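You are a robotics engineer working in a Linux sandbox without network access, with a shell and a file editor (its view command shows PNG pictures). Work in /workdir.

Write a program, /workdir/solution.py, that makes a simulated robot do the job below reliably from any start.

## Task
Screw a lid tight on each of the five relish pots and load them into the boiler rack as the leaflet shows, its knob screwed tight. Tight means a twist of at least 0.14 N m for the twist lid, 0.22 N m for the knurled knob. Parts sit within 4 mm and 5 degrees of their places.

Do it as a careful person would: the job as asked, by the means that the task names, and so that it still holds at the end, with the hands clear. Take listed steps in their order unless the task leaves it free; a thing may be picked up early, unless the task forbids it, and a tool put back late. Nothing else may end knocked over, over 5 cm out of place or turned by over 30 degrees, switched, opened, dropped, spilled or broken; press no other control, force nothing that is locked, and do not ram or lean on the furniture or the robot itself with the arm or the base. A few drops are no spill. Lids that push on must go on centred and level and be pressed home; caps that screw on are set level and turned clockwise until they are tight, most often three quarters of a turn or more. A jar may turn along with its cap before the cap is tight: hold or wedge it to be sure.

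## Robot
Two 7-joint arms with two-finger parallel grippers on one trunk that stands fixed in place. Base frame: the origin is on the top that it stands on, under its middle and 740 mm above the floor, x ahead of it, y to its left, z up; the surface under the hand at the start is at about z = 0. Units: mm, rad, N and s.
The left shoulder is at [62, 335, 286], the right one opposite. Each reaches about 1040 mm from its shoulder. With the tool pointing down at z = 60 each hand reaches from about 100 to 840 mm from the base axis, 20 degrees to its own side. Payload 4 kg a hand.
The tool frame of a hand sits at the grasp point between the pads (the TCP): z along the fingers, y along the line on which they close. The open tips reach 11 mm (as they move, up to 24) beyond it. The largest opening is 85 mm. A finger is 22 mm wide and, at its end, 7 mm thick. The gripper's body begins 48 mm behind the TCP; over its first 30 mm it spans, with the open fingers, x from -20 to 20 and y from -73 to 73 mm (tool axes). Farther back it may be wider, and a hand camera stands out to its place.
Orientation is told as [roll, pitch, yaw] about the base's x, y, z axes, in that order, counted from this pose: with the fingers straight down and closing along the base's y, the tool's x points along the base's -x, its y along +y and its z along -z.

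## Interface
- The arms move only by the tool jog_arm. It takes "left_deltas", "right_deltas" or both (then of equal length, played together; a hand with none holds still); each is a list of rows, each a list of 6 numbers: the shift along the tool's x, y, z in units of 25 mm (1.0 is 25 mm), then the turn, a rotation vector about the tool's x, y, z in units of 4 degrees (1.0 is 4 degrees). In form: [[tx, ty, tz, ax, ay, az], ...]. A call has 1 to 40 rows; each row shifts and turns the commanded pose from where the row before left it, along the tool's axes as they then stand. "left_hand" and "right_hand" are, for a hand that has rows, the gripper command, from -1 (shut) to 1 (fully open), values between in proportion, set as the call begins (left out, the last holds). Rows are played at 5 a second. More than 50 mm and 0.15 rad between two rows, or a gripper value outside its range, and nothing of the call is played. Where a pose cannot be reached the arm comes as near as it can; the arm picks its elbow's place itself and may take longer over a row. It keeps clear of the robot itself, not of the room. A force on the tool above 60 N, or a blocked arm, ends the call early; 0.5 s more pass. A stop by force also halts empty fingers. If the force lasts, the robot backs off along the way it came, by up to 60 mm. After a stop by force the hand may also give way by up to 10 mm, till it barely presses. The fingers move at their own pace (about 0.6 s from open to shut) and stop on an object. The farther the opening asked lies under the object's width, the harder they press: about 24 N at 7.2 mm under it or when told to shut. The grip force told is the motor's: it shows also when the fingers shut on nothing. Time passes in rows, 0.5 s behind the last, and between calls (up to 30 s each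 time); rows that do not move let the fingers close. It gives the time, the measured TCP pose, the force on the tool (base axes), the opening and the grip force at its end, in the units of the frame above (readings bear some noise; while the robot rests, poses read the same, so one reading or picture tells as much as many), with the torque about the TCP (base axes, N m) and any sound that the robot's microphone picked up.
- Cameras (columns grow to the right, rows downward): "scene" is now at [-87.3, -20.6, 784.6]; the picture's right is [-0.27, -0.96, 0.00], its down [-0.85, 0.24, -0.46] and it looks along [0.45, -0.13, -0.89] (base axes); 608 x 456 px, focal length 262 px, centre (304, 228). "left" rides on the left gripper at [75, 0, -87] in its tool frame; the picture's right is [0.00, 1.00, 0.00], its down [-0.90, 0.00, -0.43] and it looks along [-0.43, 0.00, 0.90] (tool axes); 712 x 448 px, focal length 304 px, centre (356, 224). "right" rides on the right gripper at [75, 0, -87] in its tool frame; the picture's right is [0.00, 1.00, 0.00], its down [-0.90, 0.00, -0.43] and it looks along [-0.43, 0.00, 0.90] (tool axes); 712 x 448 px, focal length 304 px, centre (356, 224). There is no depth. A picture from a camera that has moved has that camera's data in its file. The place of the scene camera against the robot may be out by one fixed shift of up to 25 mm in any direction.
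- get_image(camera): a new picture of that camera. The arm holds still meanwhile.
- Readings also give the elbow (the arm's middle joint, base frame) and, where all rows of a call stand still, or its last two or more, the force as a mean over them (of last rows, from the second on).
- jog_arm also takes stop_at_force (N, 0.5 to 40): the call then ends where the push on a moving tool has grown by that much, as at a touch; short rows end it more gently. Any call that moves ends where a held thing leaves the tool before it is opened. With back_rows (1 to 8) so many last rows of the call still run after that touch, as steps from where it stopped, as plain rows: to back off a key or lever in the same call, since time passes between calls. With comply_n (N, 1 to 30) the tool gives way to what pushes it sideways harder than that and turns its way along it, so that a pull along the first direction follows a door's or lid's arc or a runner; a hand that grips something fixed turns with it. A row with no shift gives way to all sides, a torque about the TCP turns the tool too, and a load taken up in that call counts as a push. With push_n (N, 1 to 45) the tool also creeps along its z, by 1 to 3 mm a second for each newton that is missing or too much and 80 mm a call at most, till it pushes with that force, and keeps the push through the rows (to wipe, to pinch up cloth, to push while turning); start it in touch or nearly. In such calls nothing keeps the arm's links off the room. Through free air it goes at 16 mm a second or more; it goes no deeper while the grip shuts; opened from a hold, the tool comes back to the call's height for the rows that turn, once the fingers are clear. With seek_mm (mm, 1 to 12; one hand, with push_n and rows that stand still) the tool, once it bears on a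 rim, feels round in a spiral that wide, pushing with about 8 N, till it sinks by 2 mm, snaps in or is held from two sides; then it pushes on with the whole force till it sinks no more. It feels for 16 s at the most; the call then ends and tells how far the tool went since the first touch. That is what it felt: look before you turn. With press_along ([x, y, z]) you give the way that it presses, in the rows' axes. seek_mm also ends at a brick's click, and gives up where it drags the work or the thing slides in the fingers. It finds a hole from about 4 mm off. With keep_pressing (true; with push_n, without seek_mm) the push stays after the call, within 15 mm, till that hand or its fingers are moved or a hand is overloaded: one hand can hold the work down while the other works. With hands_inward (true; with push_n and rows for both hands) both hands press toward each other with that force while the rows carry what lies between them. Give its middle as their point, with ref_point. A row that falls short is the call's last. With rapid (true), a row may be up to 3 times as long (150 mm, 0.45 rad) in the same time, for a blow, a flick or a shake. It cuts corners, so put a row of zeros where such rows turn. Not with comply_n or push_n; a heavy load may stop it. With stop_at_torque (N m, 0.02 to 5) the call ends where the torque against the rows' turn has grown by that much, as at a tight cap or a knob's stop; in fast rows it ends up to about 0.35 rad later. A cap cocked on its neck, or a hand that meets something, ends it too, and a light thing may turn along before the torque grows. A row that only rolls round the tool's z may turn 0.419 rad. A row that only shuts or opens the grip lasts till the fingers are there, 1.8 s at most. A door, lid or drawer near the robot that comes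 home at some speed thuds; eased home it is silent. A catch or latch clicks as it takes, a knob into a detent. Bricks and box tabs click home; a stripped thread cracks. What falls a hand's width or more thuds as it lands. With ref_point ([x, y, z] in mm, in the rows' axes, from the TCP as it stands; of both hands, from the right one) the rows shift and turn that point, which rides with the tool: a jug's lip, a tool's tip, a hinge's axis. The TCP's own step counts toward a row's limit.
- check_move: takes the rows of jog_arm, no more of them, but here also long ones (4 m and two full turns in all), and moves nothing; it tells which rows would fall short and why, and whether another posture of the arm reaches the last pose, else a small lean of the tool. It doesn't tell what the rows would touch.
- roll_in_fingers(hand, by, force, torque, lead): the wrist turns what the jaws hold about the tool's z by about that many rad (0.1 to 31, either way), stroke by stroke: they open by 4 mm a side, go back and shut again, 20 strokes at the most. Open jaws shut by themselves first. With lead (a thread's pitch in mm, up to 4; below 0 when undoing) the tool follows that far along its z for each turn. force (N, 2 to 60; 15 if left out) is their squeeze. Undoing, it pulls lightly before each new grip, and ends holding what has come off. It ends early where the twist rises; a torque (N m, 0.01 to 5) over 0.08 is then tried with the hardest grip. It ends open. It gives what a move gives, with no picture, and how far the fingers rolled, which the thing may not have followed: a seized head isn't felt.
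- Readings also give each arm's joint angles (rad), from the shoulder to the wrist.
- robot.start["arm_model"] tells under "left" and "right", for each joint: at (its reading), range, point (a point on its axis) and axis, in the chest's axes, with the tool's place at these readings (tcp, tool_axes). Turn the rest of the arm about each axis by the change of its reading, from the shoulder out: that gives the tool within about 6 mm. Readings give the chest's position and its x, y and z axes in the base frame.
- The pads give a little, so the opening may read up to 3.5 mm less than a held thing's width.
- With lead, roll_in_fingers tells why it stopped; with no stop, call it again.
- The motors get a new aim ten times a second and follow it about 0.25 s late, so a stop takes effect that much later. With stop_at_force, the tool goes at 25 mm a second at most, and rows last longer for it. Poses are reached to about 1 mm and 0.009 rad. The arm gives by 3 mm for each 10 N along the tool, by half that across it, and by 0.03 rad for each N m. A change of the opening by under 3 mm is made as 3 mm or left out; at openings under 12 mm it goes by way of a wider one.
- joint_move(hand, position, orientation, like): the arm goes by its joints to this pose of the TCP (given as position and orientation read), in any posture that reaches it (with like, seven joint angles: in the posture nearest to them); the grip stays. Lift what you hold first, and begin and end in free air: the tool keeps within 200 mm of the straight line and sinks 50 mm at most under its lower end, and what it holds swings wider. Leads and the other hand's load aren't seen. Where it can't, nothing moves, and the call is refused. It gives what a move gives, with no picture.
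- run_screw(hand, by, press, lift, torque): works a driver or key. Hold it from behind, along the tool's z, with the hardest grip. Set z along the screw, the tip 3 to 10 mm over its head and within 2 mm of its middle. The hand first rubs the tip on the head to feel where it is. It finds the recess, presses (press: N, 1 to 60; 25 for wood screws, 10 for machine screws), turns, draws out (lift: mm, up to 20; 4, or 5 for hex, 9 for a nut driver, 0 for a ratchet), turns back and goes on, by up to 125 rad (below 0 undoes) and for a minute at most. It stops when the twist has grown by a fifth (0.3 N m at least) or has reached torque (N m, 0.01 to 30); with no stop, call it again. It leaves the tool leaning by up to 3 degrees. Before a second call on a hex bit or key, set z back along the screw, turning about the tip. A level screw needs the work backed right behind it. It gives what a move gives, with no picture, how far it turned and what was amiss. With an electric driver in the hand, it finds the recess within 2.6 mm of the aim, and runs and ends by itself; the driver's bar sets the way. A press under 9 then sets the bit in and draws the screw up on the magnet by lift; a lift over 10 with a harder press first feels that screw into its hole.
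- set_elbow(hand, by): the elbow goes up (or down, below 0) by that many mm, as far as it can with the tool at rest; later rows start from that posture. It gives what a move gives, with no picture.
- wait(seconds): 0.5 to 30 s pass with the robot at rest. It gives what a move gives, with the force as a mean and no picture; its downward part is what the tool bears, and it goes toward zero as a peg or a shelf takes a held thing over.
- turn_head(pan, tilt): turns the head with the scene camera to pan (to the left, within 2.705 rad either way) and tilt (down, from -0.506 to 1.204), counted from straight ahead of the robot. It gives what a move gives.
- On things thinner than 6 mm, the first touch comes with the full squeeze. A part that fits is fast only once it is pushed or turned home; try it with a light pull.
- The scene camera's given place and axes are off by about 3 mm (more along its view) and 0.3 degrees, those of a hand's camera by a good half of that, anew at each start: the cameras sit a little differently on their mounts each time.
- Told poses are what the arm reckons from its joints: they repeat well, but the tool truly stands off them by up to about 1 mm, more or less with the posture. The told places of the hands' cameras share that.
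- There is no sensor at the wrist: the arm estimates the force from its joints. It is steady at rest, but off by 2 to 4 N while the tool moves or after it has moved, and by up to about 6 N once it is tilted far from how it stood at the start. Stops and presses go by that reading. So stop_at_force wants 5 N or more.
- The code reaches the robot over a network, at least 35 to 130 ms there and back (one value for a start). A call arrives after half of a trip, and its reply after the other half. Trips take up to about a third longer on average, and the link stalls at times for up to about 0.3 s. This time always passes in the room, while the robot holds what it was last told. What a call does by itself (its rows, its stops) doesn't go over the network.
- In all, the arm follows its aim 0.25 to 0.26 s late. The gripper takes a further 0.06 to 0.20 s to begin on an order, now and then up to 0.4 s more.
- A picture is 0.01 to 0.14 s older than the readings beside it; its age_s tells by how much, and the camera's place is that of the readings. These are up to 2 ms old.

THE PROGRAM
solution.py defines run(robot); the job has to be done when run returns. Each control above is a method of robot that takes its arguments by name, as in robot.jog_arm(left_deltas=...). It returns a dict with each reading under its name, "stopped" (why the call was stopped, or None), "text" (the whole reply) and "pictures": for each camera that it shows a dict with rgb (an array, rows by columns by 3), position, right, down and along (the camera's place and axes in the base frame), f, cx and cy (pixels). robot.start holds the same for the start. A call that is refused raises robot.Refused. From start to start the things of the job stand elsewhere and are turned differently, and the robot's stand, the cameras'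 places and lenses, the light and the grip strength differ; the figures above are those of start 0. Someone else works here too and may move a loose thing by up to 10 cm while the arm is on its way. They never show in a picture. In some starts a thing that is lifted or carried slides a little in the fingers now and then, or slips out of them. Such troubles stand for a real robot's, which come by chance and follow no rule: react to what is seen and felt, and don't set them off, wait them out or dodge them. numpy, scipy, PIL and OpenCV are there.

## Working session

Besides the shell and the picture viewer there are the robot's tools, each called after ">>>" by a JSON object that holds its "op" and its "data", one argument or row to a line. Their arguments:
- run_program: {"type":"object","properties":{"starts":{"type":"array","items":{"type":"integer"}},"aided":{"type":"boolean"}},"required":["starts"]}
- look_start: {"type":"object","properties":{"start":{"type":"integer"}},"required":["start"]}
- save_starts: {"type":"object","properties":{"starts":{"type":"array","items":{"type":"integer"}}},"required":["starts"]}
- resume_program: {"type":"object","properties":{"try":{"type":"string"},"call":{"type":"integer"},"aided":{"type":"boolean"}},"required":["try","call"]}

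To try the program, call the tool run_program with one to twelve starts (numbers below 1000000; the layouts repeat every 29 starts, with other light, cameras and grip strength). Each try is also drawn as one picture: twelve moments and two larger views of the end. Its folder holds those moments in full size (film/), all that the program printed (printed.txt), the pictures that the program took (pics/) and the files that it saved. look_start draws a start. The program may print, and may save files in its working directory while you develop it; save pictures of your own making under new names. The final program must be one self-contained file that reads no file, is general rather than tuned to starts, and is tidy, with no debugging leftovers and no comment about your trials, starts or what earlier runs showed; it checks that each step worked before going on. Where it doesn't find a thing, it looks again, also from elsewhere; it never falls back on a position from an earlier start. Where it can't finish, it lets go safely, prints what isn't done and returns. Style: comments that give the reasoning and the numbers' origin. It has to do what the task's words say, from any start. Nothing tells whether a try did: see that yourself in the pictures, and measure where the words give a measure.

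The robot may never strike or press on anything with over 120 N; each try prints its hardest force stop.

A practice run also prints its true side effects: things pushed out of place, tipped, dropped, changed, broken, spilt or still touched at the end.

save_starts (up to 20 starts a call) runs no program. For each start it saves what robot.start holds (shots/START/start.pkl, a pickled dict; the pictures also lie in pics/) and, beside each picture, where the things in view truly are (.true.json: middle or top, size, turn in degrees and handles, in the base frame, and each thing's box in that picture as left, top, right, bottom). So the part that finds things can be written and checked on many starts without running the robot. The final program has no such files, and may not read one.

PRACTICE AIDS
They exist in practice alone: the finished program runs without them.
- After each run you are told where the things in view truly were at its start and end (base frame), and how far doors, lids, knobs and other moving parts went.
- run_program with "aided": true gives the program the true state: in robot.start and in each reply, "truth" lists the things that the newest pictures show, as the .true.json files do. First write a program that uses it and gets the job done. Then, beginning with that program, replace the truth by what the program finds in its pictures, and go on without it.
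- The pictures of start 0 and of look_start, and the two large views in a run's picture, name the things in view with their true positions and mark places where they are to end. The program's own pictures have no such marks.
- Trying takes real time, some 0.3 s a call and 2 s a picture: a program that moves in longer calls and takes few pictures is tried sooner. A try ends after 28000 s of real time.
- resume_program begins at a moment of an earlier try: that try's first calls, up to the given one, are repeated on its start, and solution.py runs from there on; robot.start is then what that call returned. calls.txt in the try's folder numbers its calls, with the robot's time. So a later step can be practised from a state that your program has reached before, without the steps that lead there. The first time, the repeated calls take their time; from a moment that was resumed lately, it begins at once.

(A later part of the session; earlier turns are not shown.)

```bash
cd /workdir && cut -c1-190 runs/010_start27/printed.txt | head -70; echo; tail -25 runs/010_start27/solution.py; echo ======; cut -c1-190 runs/012_start27/printed.txt | head -70;  tail -22 runs/012_start27/solution.py
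```

```text
   wait 164.4 [220.0, -18.8, 84.6] [-0.003, -0.002, 1.815] F [0.1, -0.7, 10.5] T [-0.06, -0.07, 0.23] w 51.7 41.8  []
      lid [219.0, -19.0, 69.0] 138.0 0 pot [219.0, -19.0, 38.0] -140.0 rel -82.0
   grip 60.0 166.9 [219.9, -19.1, 84.6] [-0.003, 0.0, 1.814] F [0.4, -1.0, 1.5] T [0.09, -0.01, 0.17] w 60.7 0.0  []
   wait 168.0 [219.9, -19.1, 84.6] [-0.003, 0.0, 1.814] F [0.4, -1.0, 1.5] T [0.1, -0.02, 0.17] w 60.7 0.0  []
      lid [219.0, -19.0, 69.0] 138.0 0 pot [219.0, -19.0, 38.0] -140.0 rel -82.0
PUSH 10
   rel 0 -30 {} 169.3 [219.2, -20.1, 81.0] [-0.002, 0.002, 2.337] F [0.5, -1.8, 1.1] T [0.4, 0.1, 0.31] w 60.7 0.1  []
go right [219.6 -19.2  85.3] err [ 0.4  0.1 -0.5] [-0.    0.    0.23] None t 170.3 F [0.6, -0.8, 1.1] T [0.1, 0.19, 0.29] w 60.7 0.0
   rel 0 -8 {} 171.3 [219.8, -19.3, 84.9] [0.0, 0.002, 2.469] F [-0.2, -0.2, 0.3] T [0.22, 0.08, 0.17] w 60.7 0.0  []
   rel 0 8 {} 172.5 [220.0, -19.4, 85.3] [-0.002, 0.002, 2.335] F [0.3, -1.5, 0.0] T [0.38, 0.25, 0.12] w 60.7 0.2  []
   grip 0.0 174.3 [220.1, -19.4, 85.2] [-0.002, 0.002, 2.337] F [0.2, -1.6, 0.2] T [0.38, 0.24, 0.13] w 52.4 41.6  []
   rel 0 0 {'push_n': 10} 176.6 [220.2, -19.2, 85.1] [-0.002, 0.002, 2.337] F [-0.4, -3.1, 7.8] T [0.31, 0.27, 0.12] w 52.4 42.0  []
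   rel 0 15 {'push_n': 10} 178.2 [220.4, -17.4, 85.2] [0.0, 0.0, 2.08] F [-2.4, -1.6, 9.6] T [0.3, -0.19, 0.28] w 52.4 41.8  []
      lid [219.0, -17.0, 69.0] 124.0 0 pot [219.0, -17.0, 38.0] -155.0 rel -81.0
   rel 0 15 {'push_n': 10} 179.8 [220.1, -17.6, 85.1] [-0.002, 0.0, 1.82] F [-1.5, -1.5, 11.5] T [0.07, -0.05, 0.21] w 52.4 41.7  []
      lid [219.0, -18.0, 69.0] 109.0 0 pot [219.0, -18.0, 38.0] -169.0 rel -82.0
   wait 181.0 [220.2, -17.6, 85.1] [-0.002, -0.002, 1.815] F [-1.9, -0.8, 9.4] T [-0.05, -0.14, 0.16] w 52.4 40.9  []
      lid [219.0, -18.0, 69.0] 109.0 0 pot [219.0, -18.0, 38.0] -169.0 rel -82.0
   grip 60.0 183.1 [220.1, -17.7, 85.1] [-0.004, -0.002, 1.815] F [-0.6, -0.4, -0.7] T [0.02, -0.13, 0.06] w 60.1 0.1  []
      lid [219.0, -18.0, 69.0] 109.0 0 pot [219.0, -18.0, 38.0] -170.0 rel -81.0
PUSH 15
   rel 0 -30 {} 184.3 [219.7, -19.9, 80.3] [-0.002, 0.002, 2.335] F [-0.3, -1.4, -0.1] T [0.17, -0.06, 0.12] w 60.1 0.0  []
go right [219.6 -19.2  85.3] err [0.4 0.9 0.9] [0.17 0.   0.06] None t 185.1 F [-0.1, -1.8, -0.1] T [0.38, 0.06, 0.24] w 60.1 0.1
   rel 0 -8 {} 186.2 [220.0, -18.4, 85.9] [0.002, 0.007, 2.472] F [0.9, -0.4, -1.1] T [0.17, 0.19, 0.09] w 60.1 0.0  []
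   rel 0 8 {} 187.4 [219.9, -18.3, 85.8] [0.002, 0.005, 2.337] F [0.0, -0.6, 1.5] T [0.19, 0.01, 0.19] w 60.1 0.0  []
   grip 0.0 189.3 [220.0, -17.8, 86.1] [0.002, 0.005, 2.333] F [0.3, -0.6, 1.9] T [0.21, -0.35, 0.13] w 52.4 41.3  []
   rel 0 0 {'push_n': 15} 191.5 [220.4, -17.7, 85.9] [0.004, 0.0, 2.332] F [-1.0, -0.5, 13.9] T [-0.03, -0.05, 0.12] w 52.4 41.8  []
   rel 0 15 {'push_n': 15} 193.1 [219.7, -17.2, 85.5] [0.002, -0.004, 2.081] F [-1.2, -0.6, 13.3] T [-0.04, -0.02, 0.39] w 52.4 42.1  []
      lid [218.0, -17.0, 69.0] 95.0 0 pot [218.0, -17.0, 38.0] -178.0 rel -87.0
   rel 0 15 {'push_n': 15} 194.8 [219.4, -16.0, 85.4] [0.0, -0.002, 1.824] F [-0.8, -0.4, 16.7] T [0.1, -0.03, 0.45] w 52.4 41.8  []
      lid [218.0, -16.0, 69.0] 80.0 0 pot [218.0, -16.0, 38.0] 167.0 rel -87.0
   wait 195.9 [219.4, -16.0, 85.4] [0.0, -0.001, 1.819] F [-0.9, -0.3, 16.6] T [0.1, -0.04, 0.32] w 52.4 41.7  []
      lid [219.0, -16.0, 69.0] 80.0 0 pot [219.0, -16.0, 38.0] 167.0 rel -87.0
   grip 60.0 198.0 [219.9, -15.5, 85.5] [0.002, -0.001, 1.819] F [-0.2, -0.3, 0.0] T [0.03, -0.02, 0.23] w 60.5 0.1  []
      lid [218.0, -16.0, 69.0] 80.0 0 pot [218.0, -16.0, 38.0] 167.0 rel -87.0
PUSH 20
   rel 0 -30 {} 199.2 [219.4, -18.9, 78.7] [0.004, 0.002, 2.339] F [-0.4, -1.8, 0.9] T [0.22, 0.02, 0.2] w 60.5 0.0  []
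go right [219.6 -19.2  85.3] err [0.  0.3 0.2] [-0.   -0.    0.11] None t 200.1 F [-0.1, -0.4, -0.8] T [0.18, 0.06, 0.1] w 60.5 0.1
   rel 0 -8 {} 201.1 [219.4, -18.9, 85.2] [0.003, 0.002, 2.475] F [0.1, -0.3, 0.2] T [0.05, 0.13, 0.14] w 60.5 0.0  []
   rel 0 8 {} 202.3 [219.7, -18.8, 85.5] [0.004, 0.002, 2.334] F [-1.5, -0.4, 0.0] T [0.04, -0.16, 0.14] w 60.5 0.1  []
   grip 0.0 204.4 [220.3, -18.5, 85.7] [0.004, 0.002, 2.334] F [-0.7, -0.2, -1.0] T [0.09, -0.02, 0.12] w 51.9 41.6  []
   rel 0 0 {'push_n': 20} 206.6 [220.6, -17.9, 84.9] [-0.002, -0.003, 2.335] F [-0.6, -3.1, 19.5] T [0.01, 0.13, 0.24] w 51.9 41.9  []
   rel 0 15 {'push_n': 20} 208.2 [220.6, -16.3, 83.9] [-0.003, -0.007, 2.084] F [-0.9, -0.5, 18.7] T [0.46, 0.18, 0.45] w 51.9 41.7  []
      lid [218.0, -14.0, 69.0] 65.0 0 pot [218.0, -14.0, 38.0] 152.0 rel -87.0
   rel 0 15 {'push_n': 20} 209.9 [220.3, -16.1, 83.2] [-0.003, -0.009, 1.822] F [-1.5, -0.1, 22.6] T [0.08, 0.12, 0.58] w 51.9 41.8  []
      lid [219.0, -13.0, 69.0] 51.0 0 pot [219.0, -13.0, 38.0] 138.0 rel -87.0
   wait 211.0 [220.3, -16.1, 83.1] [-0.004, -0.009, 1.815] F [-1.6, 0.0, 22.4] T [0.09, 0.12, 0.4] w 51.9 41.8  []
      lid [219.0, -13.0, 69.0] 50.0 0 pot [219.0, -13.0, 38.0] 137.0 rel -87.0
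   grip 60.0 213.5 [219.4, -17.0, 83.1] [-0.004, -0.009, 1.815] F [-0.6, -1.8, 0.5] T [0.27, 0.04, 0.3] w 60.7 0.1  []
      lid [218.0, -15.0, 69.0] 50.0 0 pot [218.0, -15.0, 38.0] 137.0 rel -87.0
PUSH 25
   rel 0 -30 {} 214.8 [220.0, -18.4, 74.4] [0.002, 0.005, 2.339] F [-1.6, -1.1, -0.2] T [0.22, -0.14, 0.18] w 60.7 0.1  []
go right [219.6 -19.2  85.3] err [-0.1 -0.2  0.6] [ 0.11 -0.    0.23] None t 215.6 F [0.0, -2.0, -0.2] T [0.32, -0.04, 0.19] w 60.7 0.0
   rel 0 -8 {} 216.6 [219.4, -19.5, 85.5] [0.002, 0.005, 2.475] F [0.2, -0.7, -0.4] T [0.07, 0.05, 0.18] w 60.7 0.0  []
   rel 0 8 {} 217.9 [219.6, -19.6, 85.8] [0.002, 0.005, 2.334] F [-0.6, -1.4, 1.0] T [0.26, 0.0, 0.12] w 60.7 0.0  []
   grip 0.0 219.9 [219.9, -19.1, 86.2] [-0.003, 0.004, 2.331] F [1.6, 0.1, 0.1] T [0.1, -0.15, 0.16] w 52.4 41.3  []
   rel 0 0 {'push_n': 25} 222.2 [220.8, -17.4, 79.9] [-0.009, -0.005, 2.325] F [-0.6, 0.1, 21.5] T [0.24, -0.09, 0.14] w 51.9 39.7  []
   rel 0 15 {'push_n': 25} 223.8 [220.1, -17.4, 74.9] [0.0, -0.009, 2.082] F [-0.8, -2.6, 22.6] T [0.33, 0.05, 0.63] w 51.7 39.0  []
      lid [217.0, -14.0, 69.0] 43.0 0 pot [217.0, -14.0, 38.0] 130.0 rel -87.0
   rel 0 15 {'push_n': 25} 225.5 [219.1, -15.6, 75.0] [0.003, 0.007, 1.852] F [-3.3, 3.3, 23.7] T [-0.58, 0.02, 1.24] w 51.7 40.0  []
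      lid [217.0, -12.0, 69.0] 30.0 1 pot [217.0, -13.0, 38.0] 117.0 rel -87.0
   wait 226.6 [219.1, -15.5, 75.0] [0.002, 0.005, 1.849] F [-3.9, 3.1, 24.4] T [-0.52, -0.12, 1.12] w 51.7 39.6  []
      lid [217.0, -12.0, 69.0] 30.0 1 pot [217.0, -13.0, 38.0] 117.0 rel -87.0
   grip 60.0 228.7 [219.0, -15.8, 75.1] [0.0, 0.007, 1.852] F [0.5, 0.1, 0.8] T [0.0, 0.11, 0.29] w 60.5 0.0  []
      lid [217.0, -13.0, 69.0] 30.0 0 pot [217.0, -13.0, 38.0] 117.0 rel -87.0
PUSH 30
   rel 0 -30 {} 229.9 [219.9, -20.1, 64.9] [0.002, 0.005, 2.332] F [0.2, -1.5, 2.5] T [0.19, 0.03, 0.15] w 60.5 0.0  []
go right [219.6 -19.2  85.3] err [-0.1  0.8  0.1] [-0.   -0.06  0.23] None t 230.8 F [-0.6, -0.3, 0.3] T [0.14, -0.04, 0.1] w 60.5 0.0
   rel 0 -8 {} 231.8 [219.4, -18.4, 85.4] [0.002, 0.005, 2.478] F [1.0, -1.1, 0.3] T [0.31, 0.13, 0.22] w 60.5 0.0  []
   rel 0 8 {} 233.1 [218.8, -19.0, 85.3] [0.004, 0.005, 2.335] F [-0.8, 0.2, 0.3] T [0.09, 0.0, 0.24] w 60.5 0.1  []

    def near(c=pot,rad=20):
        T={t['name']:t for t in b.st['truth'] if np.hypot(*(np.array(t['centre'][:2])-c))<rad}
        l,p=T['twist lid'],T['relish pot']
        print('      lid',l['centre'],l['yaw'],l['tilt'],'pot',p['centre'],p['yaw'],'rel',(l['yaw']-p['yaw']+180)%360-180)
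    def w(): b.call('wait',seconds=0.5); b.show('wait',h)
    robot.get_image(camera='right')
    w();near()
    b.grip(h,60); w(); near()
    p0,R_0=b.pose(h)
    for N in (10,15,20,25,30,40):
        print('PUSH',N)
        b.rel(h,turn=-30,n=3)
        b.go(h,[219.6,-19.2,85.3])
        b.rel(h,turn=-8,n=2)
        b.rel(h,turn=8,n=3)
        b.grip(h,0,5)
        b.rel(h,n=8,push_n=N)
        for k in range(2):
            b.rel(h,turn=15,n=5,push_n=N); near()
        w();near()
        b.grip(h,60); near()
    robot.get_image(camera=h)
    b.rel(h,dz=-60,n=3)
    for k in range(8): b.rel(h,turn=-15,n=3)
    for k in range(8): b.rel(h,turn=15,n=5)
======
   grip 60.0 165.8 [219.9, -19.0, 84.6] [-0.003, -0.002, 1.817] F [-0.3, -0.1, 1.6] T [-0.02, -0.11, 0.19] w 60.7 0.0  []
      lid [219.0, -19.0, 69.0] 138.0 0 pot [219.0, -19.0, 38.0] -140.0 rel -82.0
go right [219.5 -19.2 112. ] err [-0.8 -0.9 -3.9] [-0.06  0.4   0.51] None t 166.6 F [0.6, 0.2, -0.2] T [0.03, 0.17, 0.24] w 60.7 0.0
PUSH 20 36
   grip 36.0 168.2 [218.9, -20.2, 107.8] [-0.002, 0.007, 1.808] F [0.5, 0.2, -0.4] T [0.06, 0.14, 0.23] w 35.6 0.2  []
   rel 0 -30 {} 169.5 [219.0, -19.5, 107.9] [0.002, 0.0, 2.337] F [-1.4, -0.9, 0.3] T [0.25, -0.22, 0.01] w 35.6 0.1  []
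go right [219.3 -19.2 101. ] err [-0.2 -0.5  0.9] [ 0.06 -0.    0.23] None t 171.1 F [-0.1, 0.6, 0.5] T [0.1, 0.02, 0.16] w 35.6 0.0
   fine 173.5 [219.1, -19.8, 100.9] [0.001, 0.0, 2.333] F [0.6, -0.4, 1.6] T [0.25, 0.19, 0.22] w 35.6 0.0  []
   rel 8 0 {'stop_at_force': 6} 175.5 [218.9, -19.4, 97.1] [0.001, 0.0, 2.333] F [0.9, -0.9, 3.3] T [0.26, 0.24, 0.27] w 35.6 0.1 stopped in row 6 (right hand): the force on the tool changed
   rel 0 0 {'push_n': 20} 177.3 [219.2, -19.1, 96.5] [0.001, -0.002, 2.333] F [-1.0, -4.0, 19.6] T [0.09, 0.2, 0.29] w 36.7 3.3  []
   rel 0 15 {'push_n': 20} 179.0 [219.9, -17.7, 96.5] [0.005, 0.0, 2.086] F [-0.2, -3.6, 19.3] T [-0.04, -0.1, 0.29] w 36.7 3.2  []
      lid [219.0, -19.0, 69.0] 132.0 0 pot [219.0, -19.0, 38.0] -141.0 rel -87.0
   rel 0 15 {'push_n': 20} 180.6 [220.1, -17.8, 96.4] [-0.002, -0.005, 1.825] F [-1.1, -1.7, 20.4] T [-0.22, -0.14, 0.29] w 36.7 3.4  []
      lid [219.0, -19.0, 69.0] 131.0 0 pot [219.0, -19.0, 38.0] -142.0 rel -87.0
   rel -16 0 {} 181.9 [218.7, -19.1, 103.9] [0.002, 0.002, 1.812] F [0.6, -2.3, -0.9] T [0.51, 0.17, 0.18] w 35.6 0.1  []
PUSH 30 36
   grip 36.0 183.3 [218.7, -19.0, 103.8] [0.002, 0.004, 1.812] F [0.7, -2.3, -0.9] T [0.52, 0.17, 0.17] w 35.6 0.0  []
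   rel 0 -30 {} 184.5 [218.8, -19.2, 104.1] [0.005, 0.003, 2.342] F [0.3, -0.4, 0.2] T [0.13, -0.04, 0.12] w 35.6 0.0  []
go right [219.3 -19.2 101. ] err [-0.2 -0.3 -0.2] [-0.   -0.    0.23] None t 185.4 F [-0.3, -0.4, 0.7] T [0.17, -0.06, 0.26] w 35.6 0.1
   fine 187.8 [220.0, -19.4, 101.0] [0.005, 0.003, 2.338] F [-0.4, -1.1, 2.1] T [0.31, -0.17, 0.24] w 35.6 0.1  []
   rel 8 0 {'stop_at_force': 6} 189.8 [219.7, -18.9, 97.1] [0.003, 0.003, 2.338] F [1.1, -1.5, 0.6] T [0.32, 0.12, 0.22] w 35.6 0.1 stopped in row 6 (right hand): the force on the tool chang
   rel 0 0 {'push_n': 30} 192.1 [220.8, -17.7, 96.3] [0.002, -0.005, 2.34] F [-1.6, -4.9, 30.2] T [-0.1, 0.12, 0.18] w 34.3 7.2  []
   rel 0 15 {'push_n': 30} 193.8 [221.5, -17.0, 96.1] [0.004, -0.002, 2.089] F [0.5, -5.7, 31.0] T [0.05, 0.24, 0.53] w 34.3 5.6  []
      lid [219.0, -18.0, 68.0] 130.0 0 pot [219.0, -18.0, 38.0] -143.0 rel -87.0
   rel 0 15 {'push_n': 30} 195.4 [221.0, -16.6, 95.9] [-0.002, -0.004, 1.827] F [-0.4, -3.3, 28.4] T [0.24, -0.11, 0.34] w 34.8 5.8  []
      lid [219.0, -18.0, 69.0] 129.0 0 pot [219.0, -18.0, 38.0] -144.0 rel -87.0
   rel -16 0 {} 196.8 [219.8, -17.8, 96.9] [-0.003, 0.0, 1.822] F [0.5, -0.1, 1.5] T [0.13, 0.15, 0.05] w 36.3 0.0 stopped in row 3 (right hand): the held thing left the tool; the commanded 
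PUSH 40 36
   grip 36.0 198.2 [219.8, -17.8, 97.0] [-0.003, 0.0, 1.822] F [0.3, 0.0, 1.2] T [0.12, 0.16, 0.05] w 36.3 0.1  []
   rel 0 -30 {} 199.5 [219.8, -18.0, 97.0] [0.0, 0.002, 2.347] F [-0.3, -0.9, 0.3] T [0.2, 0.08, 0.13] w 36.3 0.0  []
go right [219.3 -19.2 101. ] err [ 0.2 -0.1 -0.4] [0.11 0.   0.17] None t 200.3 F [-0.4, -0.1, -1.1] T [0.1, 0.05, 0.24] w 36.3 0.1
   fine 202.7 [219.6, -19.3, 101.4] [-0.002, 0.002, 2.344] F [-1.3, -0.3, -1.9] T [0.05, -0.06, 0.14] w 36.3 0.0  []
   rel 8 0 {'stop_at_force': 6} 204.6 [219.4, -19.3, 97.1] [0.0, 0.002, 2.344] F [-0.2, -1.5, -0.4] T [0.29, 0.1, 0.25] w 36.3 0.0 stopped in row 6 (right hand): the force on the tool change
   rel 0 0 {'push_n': 40} 206.9 [220.2, -17.9, 95.8] [-0.002, 0.0, 2.346] F [-1.5, -6.1, 36.0] T [-0.14, 0.33, 0.17] w 36.1 7.6  []
   rel 0 15 {'push_n': 40} 209.1 [220.8, -17.5, 94.9] [-0.007, -0.002, 2.093] F [0.6, -5.8, 35.4] T [-0.33, 0.27, 0.28] w 38.1 10.0  []
      lid [219.0, -17.0, 68.0] 127.0 0 pot [219.0, -18.0, 38.0] -146.0 rel -87.0
   rel 0 15 {'push_n': 40} 211.5 [223.2, -14.2, 86.4] [-0.016, -0.01, 1.826] F [2.9, 0.3, 22.9] T [0.24, -0.18, 0.25] w 42.0 13.9  []
      lid [219.0, -17.0, 68.0] 127.0 0 pot [219.0, -17.0, 38.0] -146.0 rel -87.0
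   rel -16 0 {} 213.9 [219.8, -18.2, 95.5] [-0.009, -0.005, 1.827] F [-1.4, -2.7, 8.6] T [0.22, -0.17, 0.16] w 36.3 4.6 stopped in row 3 (right hand): the held thing left the tool; the comma
PUSH 30 30
   grip 30.0 220.2 [220.2, -18.1, 96.7] [-0.009, -0.007, 1.829] F [-0.2, -2.0, 7.1] T [0.14, 0.13, 0.11] w 30.4 0.2  []
   rel 0 -30 {} 221.9 [219.8, -16.1, 97.0] [-0.014, 0.0, 2.351] F [-0.2, 1.3, 9.7] T [0.07, 0.2, 0.19] w 29.9 0.9  []
go right [219.3 -19.2 101. ] err [-0.1 -2.2 -3.2] [-0.23  0.17 -0.12] None t 222.7 F [-0.3, -0.3, -0.4] T [0.23, 0.08, 0.19] w 29.7 0.1
   fine 225.1 [219.4, -19.3, 101.3] [-0.01, 0.003, 2.353] F [-0.6, -1.4, 1.5] T [0.27, 0.02, 0.18] w 29.9 0.0  []
   rel 8 0 {'stop_at_force': 6} 227.1 [219.7, -18.7, 97.5] [-0.008, 0.003, 2.353] F [0.6, -0.8, 1.7] T [0.15, 0.2, 0.26] w 29.9 0.2 stopped in row 6 (right hand): the force on the tool chang
   rel 0 0 {'push_n': 30} 228.9 [220.3, -18.2, 97.0] [-0.009, 0.0, 2.353] F [-1.2, -5.0, 29.5] T [-0.12, 0.29, 0.27] w 30.8 4.5  []
   rel 0 15 {'push_n': 30} 231.1 [220.9, -18.0, 97.1] [-0.014, -0.005, 2.089] F [-0.7, -4.1, 28.0] T [-0.18, -0.03, 0.28] w 27.9 4.0  []
      lid [219.0, -18.0, 68.0] 131.0 0 pot [219.0, -18.0, 38.0] -142.0 rel -87.0
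   rel 0 15 {'push_n': 30} 232.8 [221.3, -16.2, 96.9] [-0.014, -0.012, 1.836] F [0.3, -3.1, 28.2] T [0.16, 0.18, 0.38] w 28.4 3.5  []
      lid [219.0, -17.0, 68.0] 130.0 0 pot [219.0, -18.0, 38.0] -143.0 rel -87.0
   rel -16 0 {} 234.0 [219.0, -18.7, 101.9] [-0.011, -0.009, 1.824] F [-1.0, -0.7, -0.4] T [0.13, -0.1, 0.2] w 30.4 0.1 stopped in row 3 (right hand): the held thing left the tool; the comma
def tip(w): return 10.7+0.96*(np.sqrt(57.15**2-(37.6-(85-w)/2)**2)-43)
def run(robot):
    b=X(robot); h='right'
    pot=np.array([219.,-20])
    def near(c=pot,rad=20):
        T={t['name']:t for t in b.st['truth'] if np.hypot(*(np.array(t['centre'][:2])-c))<rad}
        l,p=T['twist lid'],T['relish pot']
        print('      lid',l['centre'],l['yaw'],l['tilt'],'pot',p['centre'],p['yaw'],'rel',(l['yaw']-p['yaw']+180)%360-180)
    robot.get_image(camera='right')
    b.grip(h,60); near()
    b.go(h,[219.5,-19.2,112])
    for N,w in ((20,36),(30,36),(40,36),(30,30)):
        print('PUSH',N,w)
        b.grip(h,w)
        b.rel(h,turn=-30,n=3)
        b.fine(h,[219.3,-19.2,101],b.pose(h)[1])
        b.rel(h,dz=8,n=6,stop_at_force=6)
        b.rel(h,n=6,push_n=N)
        for k in range(2):
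            b.rel(h,turn=15,n=5,push_n=N); near()
        b.rel(h,dz=-16,n=3)
    robot.get_image(camera=h)
```

```bash
cd /workdir; ls; cat mk.sh; wc -l src/*; cat src/1_model.py
```

```text
dev
lay.py
mk.sh
pics
runs
shots
solution.py
src
start0
v
#!/bin/bash
# mk.sh truth|dev|final
cd /workdir
case $1 in
 truth) cat src/1_model.py src/2_truth.py src/3_room.py src/4_job.py src/9_dev.py > solution.py;;
 dev) cat src/1_model.py src/2_eyes.py src/3_room.py src/4_job.py src/9_dev.py > solution.py;;
 final) cat src/1_model.py src/2_eyes.py src/3_room.py src/4_job.py > solution.py;;
esac
python -c "import solution"
  372 src/1_model.py
   81 src/2_truth.py
  136 src/3_room.py
  554 src/4_job.py
   60 src/9_dev.py
 1203 total
"""Load the boiler rack in the leaflet's order: divider, pots, lids, clamp disc, knob.

Lengths are in mm, angles in rad, and places in the base frame, with the table at z = 0.
The parts' sizes were measured in close pictures and with the fingers' opening.
"""
import heapq
from collections import Counter
from dataclasses import dataclass
from functools import lru_cache
from itertools import islice, product
from math import acos, atan2, cos, pi, radians, sin, sqrt

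import cv2
import numpy as np
from scipy.optimize import least_squares
from scipy.spatial.transform import Rotation

UP = np.array([0.0, 0.0, 1.0])


class Trouble(Exception):
    """A step did not go as it should; the message says how."""


def heading(angle):
    return np.array([cos(angle), sin(angle), 0.0])


def wrap(angle, period=2 * pi):
    return (angle + period / 2) % period - period / 2


def apart(a, b):
    """Distance between two places as seen from above."""
    return float(np.hypot(a[0] - b[0], a[1] - b[1]))


def circle(radius, z, count):
    angles = np.arange(count) * 2 * pi / count
    return np.column_stack([radius * np.cos(angles), radius * np.sin(angles), np.full(count, z)])


# ---------------------------------------------------------------------------- the parts

@dataclass(frozen=True)
class Kind:
    name: str
    count: int
    solids: tuple        # stacked cylinders (radius, top) that enclose it
    width: float = 0.0   # what the opening reads when it is held
    tips: float = 0.0    # height of the fingertips over its foot when it is held

    @property
    def radius(self):
        return self.solids[0][0]

    @property
    def height(self):
        return self.solids[-1][1]


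RACK = Kind("rack", 1, ((94, 4), (7, 103)))
# Taken by the hub, with the tips clear of the rings and the palm clear of the rack's stud.
DIVIDER = Kind("divider", 1, ((88, 29), (12.5, 52)), width=24, tips=33)
# Taken by the body, which ends 50 up, with the tips over the divider's rings.
POT = Kind("pot", 5, ((27, 68),), width=54, tips=33)
# The fingers thicken 5 mm over their tips; held so high, they pass over the neighbouring lids.
LID = Kind("lid", 5, ((26.5, 11),), width=52, tips=3.5)
DISC = Kind("disc", 1, ((69.5, 3), (13, 18)), width=26, tips=5)
KNOB = Kind("knob", 1, ((18, 33),), width=36, tips=15)
KINDS = (RACK, DIVIDER, POT, LID, DISC, KNOB)

FIFTH = 2 * pi / 5
RING_ORBIT = 56.0              # from the divider's hub to the middle of a ring
RING_TO_HOLES = radians(-18)   # the leaflet shows the rings so far from the rack's straight rows of holes
PLATE_TOP, POST_TOP, STUD_TOP = 4.0, 75.0, 103.0
LID_STARTS, LID_HOME = 66.3, 63.3   # a lid's foot where its thread begins, and half a turn later
KNOB_STARTS, KNOB_HOME = 100.7, 93.0   # the same for the knob, which takes six turns
KNOB_PITCH = 1.25                   # M8


@dataclass(eq=False)
class Thing:
    kind: Kind
    foot: np.ndarray     # the middle of its underside
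    angle: float = 0.0   # towards a ring (divider) or along a straight row of holes (rack)
    blur: float = 0.0    # how far off its place may be

    def ring(self, index):
        return self.foot + RING_ORBIT * heading(self.angle + index * FIFTH)


# ---------------------------------------------------------------------------- the arms

# From the robot's arm model: the shoulder, the three lengths from there to the TCP, and the
# distances from shoulder to wrist that the elbow's range leaves, less a margin.
SHOULDER = np.array([60.0, 330.0, 286.0])
UPPER_ARM, FOREARM, HAND = 421.0, 314.0, 310.0
NEAREST, FARTHEST = 255.0, 722.0
WIDE_OPEN = 85.0
PAD_HALF_WIDTH = 11.0


def tip_reach(opening):
    """How far the fingertips lie beyond the TCP: they swing on 57 mm links, from 11 to 24."""
    return 10.7 + 0.96 * (sqrt(57.15 ** 2 - (opening / 2 - 4.9) ** 2) - 43)


@dataclass(frozen=True)
class Pose:
    """A tool pose whose fingers close level, so that a held thing stays upright.

    yaw is the heading of the camera's side; with lean the fingers point that way.
    """
    at: np.ndarray
    yaw: float
    lean: float = 0.0

    @property
    def axes(self):
        x = heading(self.yaw) * cos(self.lean) + UP * sin(self.lean)
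        z = heading(self.yaw) * sin(self.lean) - UP * cos(self.lean)
        return np.column_stack([x, heading(self.yaw - pi / 2), z])

    def moved(self, shift):
        return Pose(self.at + shift, self.yaw, self.lean)

    def raised(self, by):
        return self.moved(UP * by)

    def level(self, z):
        return self.raised(z - self.at[2])

    def back(self, by):
        return self.moved(-by * self.axes[:, 2])


def holding(kind, foot, yaw, lean):
    """The pose in which the pads' middle line, 10 mm behind the tips, crosses the thing's axis."""
    crossing = foot + UP * (kind.tips + PAD_HALF_WIDTH * abs(sin(lean)) + 10 * cos(lean))
    return Pose(crossing, yaw, lean).back(tip_reach(kind.width) - 10)


def line(start, end, step=40.0):
    """Poses along a straight move, within a row's limits of 50 mm and 0.15 rad."""
    shift, turn, tilt = end.at - start.at, wrap(end.yaw - start.yaw), end.lean - start.lean
    count = int(max(np.linalg.norm(shift) / step, np.hypot(turn, tilt) / 0.125)) + 1
    return [Pose(start.at + shift * s, start.yaw + turn * s, start.lean + tilt * s)
            for s in np.arange(1, count + 1) / count]


@lru_cache
def hand_spheres(opening):
    """Spheres (x, y, z, radius) in tool axes that stand for the fingers, body, camera and wrist."""
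    tip, face = tip_reach(opening), opening / 2
    half = [(x, face + 3.5, tip - back, 3.5) for x in (-8, 0, 8) for back in (3.5, 12, 22, 33)]
    half += [(x, face + 9, tip - back, 5) for x in (-3, 3) for back in (10, 20, 30, 40)]
    half += [(x, face + out, tip - back, 8) for x in (-8, 8) for out, back in ((12, 44), (26, 50))]
    half += [(x, y, z, 13) for x in (-8, 8) for y in (20, 40, 60) for z in (-60, -80)]
    half += [(x, y, -92, 20) for x in (50, 78) for y in (10, 30)]
    middle = [(0, 0, -60, 13), (0, 0, -105, 40)] + [(0, 0, z, 46) for z in (-150, -200, -250, -HAND)]
    return np.array(half + [(x, -y, z, r) for x, y, z, r in half] + middle, float)


@dataclass
class Load:
    thing: Thing
    offset: np.ndarray   # its foot in tool axes
    lean: float          # the tool's lean, with which it stands upright
    angle: float         # its angle less the tool's yaw


class Arm:
    def __init__(self, link, name):
        self.link, self.name = link, name
        self.side = 1 if name == "left" else -1
        self.shoulder = SHOULDER * [1, self.side, 1]
        self.load = None
        self.opening = self.opening_sent = WIDE_OPEN   # a new opening goes out with the next rows
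        self.aim_at, self.aim_axes = self.at, self.axes

    def reading(self, name):
        return np.array(self.link.readings[f"{self.name}_{name}"], float)

    @property
    def at(self):
        return self.reading("position")

    @property
    def axes(self):
        return Rotation.from_euler("xyz", self.reading("orientation")).as_matrix() @ np.diag([-1.0, 1, -1])

    @property
    def width(self):
        return float(self.reading("grip_width"))

    @property
    def pose(self):
        """The commanded pose. The last joint's reading tells which way round the wrist is wound."""
        x = self.aim_axes[:, 0]
        roughly = self.azimuth(self.aim_at) - 0.7 * self.side * self.reading("joint angles")[6]
        return Pose(self.aim_at, roughly + wrap(atan2(x[1], x[0]) - roughly), np.arcsin(x[2]))

    def azimuth(self, place):
        """The heading from the shoulder. With that yaw the last joint is in the middle of its range."""
        return atan2(place[1] - self.shoulder[1], place[0] - self.shoulder[0])

    def yaws(self, place, yaw, period, limit=radians(130)):
        """The yaws that differ from this by whole periods and twist the wrist within a limit, least first."""
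        least = wrap(yaw - self.azimuth(place), period)
        twists = sorted(least + period * np.arange(-2, 3), key=abs)
        return [self.azimuth(place) + twist for twist in twists if abs(twist) <= limit]

    def polar(self, pose):
        """A pose as seen from the shoulder: azimuth, distance, height, twist and lean."""
        azimuth = self.azimuth(pose.at)
        return np.array([azimuth, apart(pose.at, self.shoulder), pose.at[2], pose.yaw - azimuth, pose.lean])

    def cartesian(self, corner):
        azimuth, distance, z, twist, lean = corner
        return Pose(self.shoulder + distance * heading(azimuth), azimuth + twist, lean).level(z)

    def sweep(self, corners, step):
        """Poses that run evenly between polar corners: they stay in reach and within the wrist's stops."""
        poses = [self.cartesian(corners[0])]
        for a, b in zip(corners, corners[1:]):
            pieces = int(max(abs(b[0] - a[0]) / 0.3, abs(b[3] - a[3]) / 1.2)) + 1
            for corner in np.linspace(a, b, pieces + 1)[1:]:
                poses += line(poses[-1], self.cartesian(corner), step)
        return poses

    def joints(self, pose):
        """Elbow and wrist with the elbow straight up, or None if the pose is out of reach."""
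        along = pose.axes[:, 2]
        wrist = pose.at - HAND * along
        span = np.linalg.norm(wrist - self.shoulder)
        if not NEAREST < span < FARTHEST or apart(wrist, self.shoulder) < 120:
            return None
        out = (wrist - self.shoulder) / span
        up = (UP - out * out[2]) / sqrt(1 - out[2] ** 2)
        ahead = (span ** 2 + UPPER_ARM ** 2 - FOREARM ** 2) / (2 * span)
        elbow = self.shoulder + out * ahead + up * sqrt(UPPER_ARM ** 2 - ahead ** 2)
        # The wrist bends by 2.04 rad at most.
        return (elbow, wrist) if (wrist - elbow) @ along > FOREARM * cos(1.98) else None

    def spheres(self, pose, opening, load=None):
        """Spheres for the hand with its load and for the arm, or None if out of reach."""
        joints = self.joints(pose)
        if joints is None:
            return None
        hand = hand_spheres(opening).copy()
        hand[:, :3] = pose.at + hand[:, :3] @ pose.axes.T
        if load:
            foot = pose.at + pose.axes @ load.offset
            radius, top = load.thing.kind.solids[0]
            rim = [circle(r - 3, z, int(r / 3)) for r in np.arange(radius, 10, -20) for z in (3, top)]
            rim = foot + np.vstack(rim)
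            hand = np.vstack([hand, np.column_stack([rim, np.full(len(rim), 3)])])
        elbow, wrist = joints
        links = np.vstack([np.linspace((self.shoulder + elbow) / 2, elbow, 5), np.linspace(elbow, wrist, 7)])
        return hand, np.column_stack([links, np.full(len(links), 46)])

    def pose_for(self, foot, yaw):
        """The pose that puts the load's foot there."""
        pose = Pose(foot, yaw, self.load.lean)
        return pose.moved(-pose.axes @ self.load.offset)

    def load_foot(self):
        return self.at + self.axes @ self.load.offset

    def rows(self, poses):
        at, axes, rows = self.aim_at, self.aim_axes, []
        for pose in poses:
            turn = Rotation.from_matrix(axes.T @ pose.axes).as_rotvec(degrees=True)
            rows.append([*(axes.T @ (pose.at - at) / 25), *(turn / 4)])
            at, axes = pose.at, pose.axes
        return np.array(rows).tolist()

    def play(self, rows, **options):
        """Play rows and keep track of the commanded pose. Returns why it stopped, or None."""
        if self.opening != self.opening_sent:
            options[f"{self.name}_hand"] = 2 * self.opening / WIDE_OPEN - 1
        stopped = self.link.call("jog_arm", **{f"{self.name}_deltas": rows}, **options)["stopped"]
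        self.opening_sent = self.opening
        for row in np.array(rows):
            self.aim_at = self.aim_at + self.aim_axes @ row[:3] * 25
            self.aim_axes = self.aim_axes @ Rotation.from_rotvec(row[3:] * 4, degrees=True).as_matrix()
        # The tool scatters by half a mm round its aim, so a reading corrects the reckoned aim
        # only in part. After a stop or a larger miss the reading is all there is to go by.
        miss = Rotation.from_matrix(self.aim_axes.T @ self.axes).as_rotvec()
        lost = stopped or np.linalg.norm(self.at - self.aim_at) > 2 or np.linalg.norm(miss) > 0.02
        trust = 1.0 if lost else 0.3
        self.aim_at = self.aim_at + trust * (self.at - self.aim_at)
        self.aim_axes = self.aim_axes @ Rotation.from_rotvec(trust * miss).as_matrix()
        return stopped

    def follow(self, poses):
        """Move through free air. Two rows of rest at the end let the next picture be still."""
        poses = poses + poses[-1:] * 2
        for first in range(0, len(poses), 40):
            stopped = self.play(self.rows(poses[first:first + 40]))
            if stopped:
                raise Trouble(f"the {self.name} arm {stopped}")

    def go(self, *corners, step=30.0, within=4.0):
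        """Move in straight lines, and correct until the tool is within so many mm of the last pose."""
        goal = corners[-1]
        for _ in range(4):
            self.follow([pose for a, b in zip((self.pose, *corners), corners) for pose in line(a, b, step)])
            if np.linalg.norm(self.at - goal.at) < within:
                return
            corners = [goal]
        if np.linalg.norm(self.at - goal.at) > 4:
            raise Trouble(f"the {self.name} hand did not get to its aim")

    def feel(self, pose, step=2.0):
        """Move until something is touched; 7 N is over the 4 N that the estimate may be off."""
        step = max(step, np.linalg.norm(pose.at - self.aim_at) / 38)
        return bool(self.play(self.rows(line(self.pose, pose, step)), stop_at_force=7))

    def spin(self, angle, per_row, **options):
        """Turn clockwise, as seen from above, about the tool's own axis."""
        count = int(np.ceil(abs(angle) / per_row))
        return self.play([[0, 0, 0, 0, 0, float(np.degrees(angle)) / count / 4]] * count, **options)

    def press(self, force, **options):
        """Push straight down on the spot."""
        return self.play([[0] * 6] * 5, push_n=force, press_along=(-self.aim_axes[2]).tolist(), **options)

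    def grip(self, opening):
        self.opening = opening
        self.play([[0] * 6] * 2)

    def can_follow(self, poses):
        """Ask the robot, which also knows its own body and its present posture."""
        rows = self.rows(poses[:-1][::len(poses) // 39 + 1] + poses[-1:])
        return "every row is in reach" in self.link.call("check_move", **{f"{self.name}_deltas": rows})["text"]

    def lift_elbow(self):
        """Jogging lets the elbow stray sideways, towards the wall or the mast: bring it back up."""
        joints = self.joints(self.pose)
        if joints and np.linalg.norm(self.reading("elbow") - joints[0]) > 90:
            self.link.call("set_elbow", hand=self.name, by=300)
            self.aim_at, self.aim_axes = self.at, self.axes

    def unwind(self, pose):
        """Go by the joints to an upright pose, with the elbow up and the wrist untwisted."""
        elbow, wrist = self.joints(pose)
        upper, fore = (elbow - self.shoulder) / UPPER_ARM, (wrist - elbow) / FOREARM
        raised, bent = atan2(upper @ heading(pose.yaw), upper[2]), acos(upper @ fore)
        self.link.call("joint_move", hand=self.name, position=pose.at.tolist(),
                       orientation=[0, 0, wrap(pose.yaw + pi)],
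                       like=[-self.side * pose.yaw, raised, 0, bent, 0, pi - raised - bent, 0])
        self.aim_at, self.aim_axes = self.at, self.axes


class Link:
    """The robot and its newest readings."""

    def __init__(self, robot):
        self.robot, self.readings = robot, robot.start

    def call(self, control, **arguments):
        try:
            reply = getattr(self.robot, control)(**arguments)
        except self.robot.Refused as refusal:
            raise Trouble(f"{control} was refused: {refusal}") from refusal
        if "left_position" in reply:
            self.readings = reply
        return reply
```

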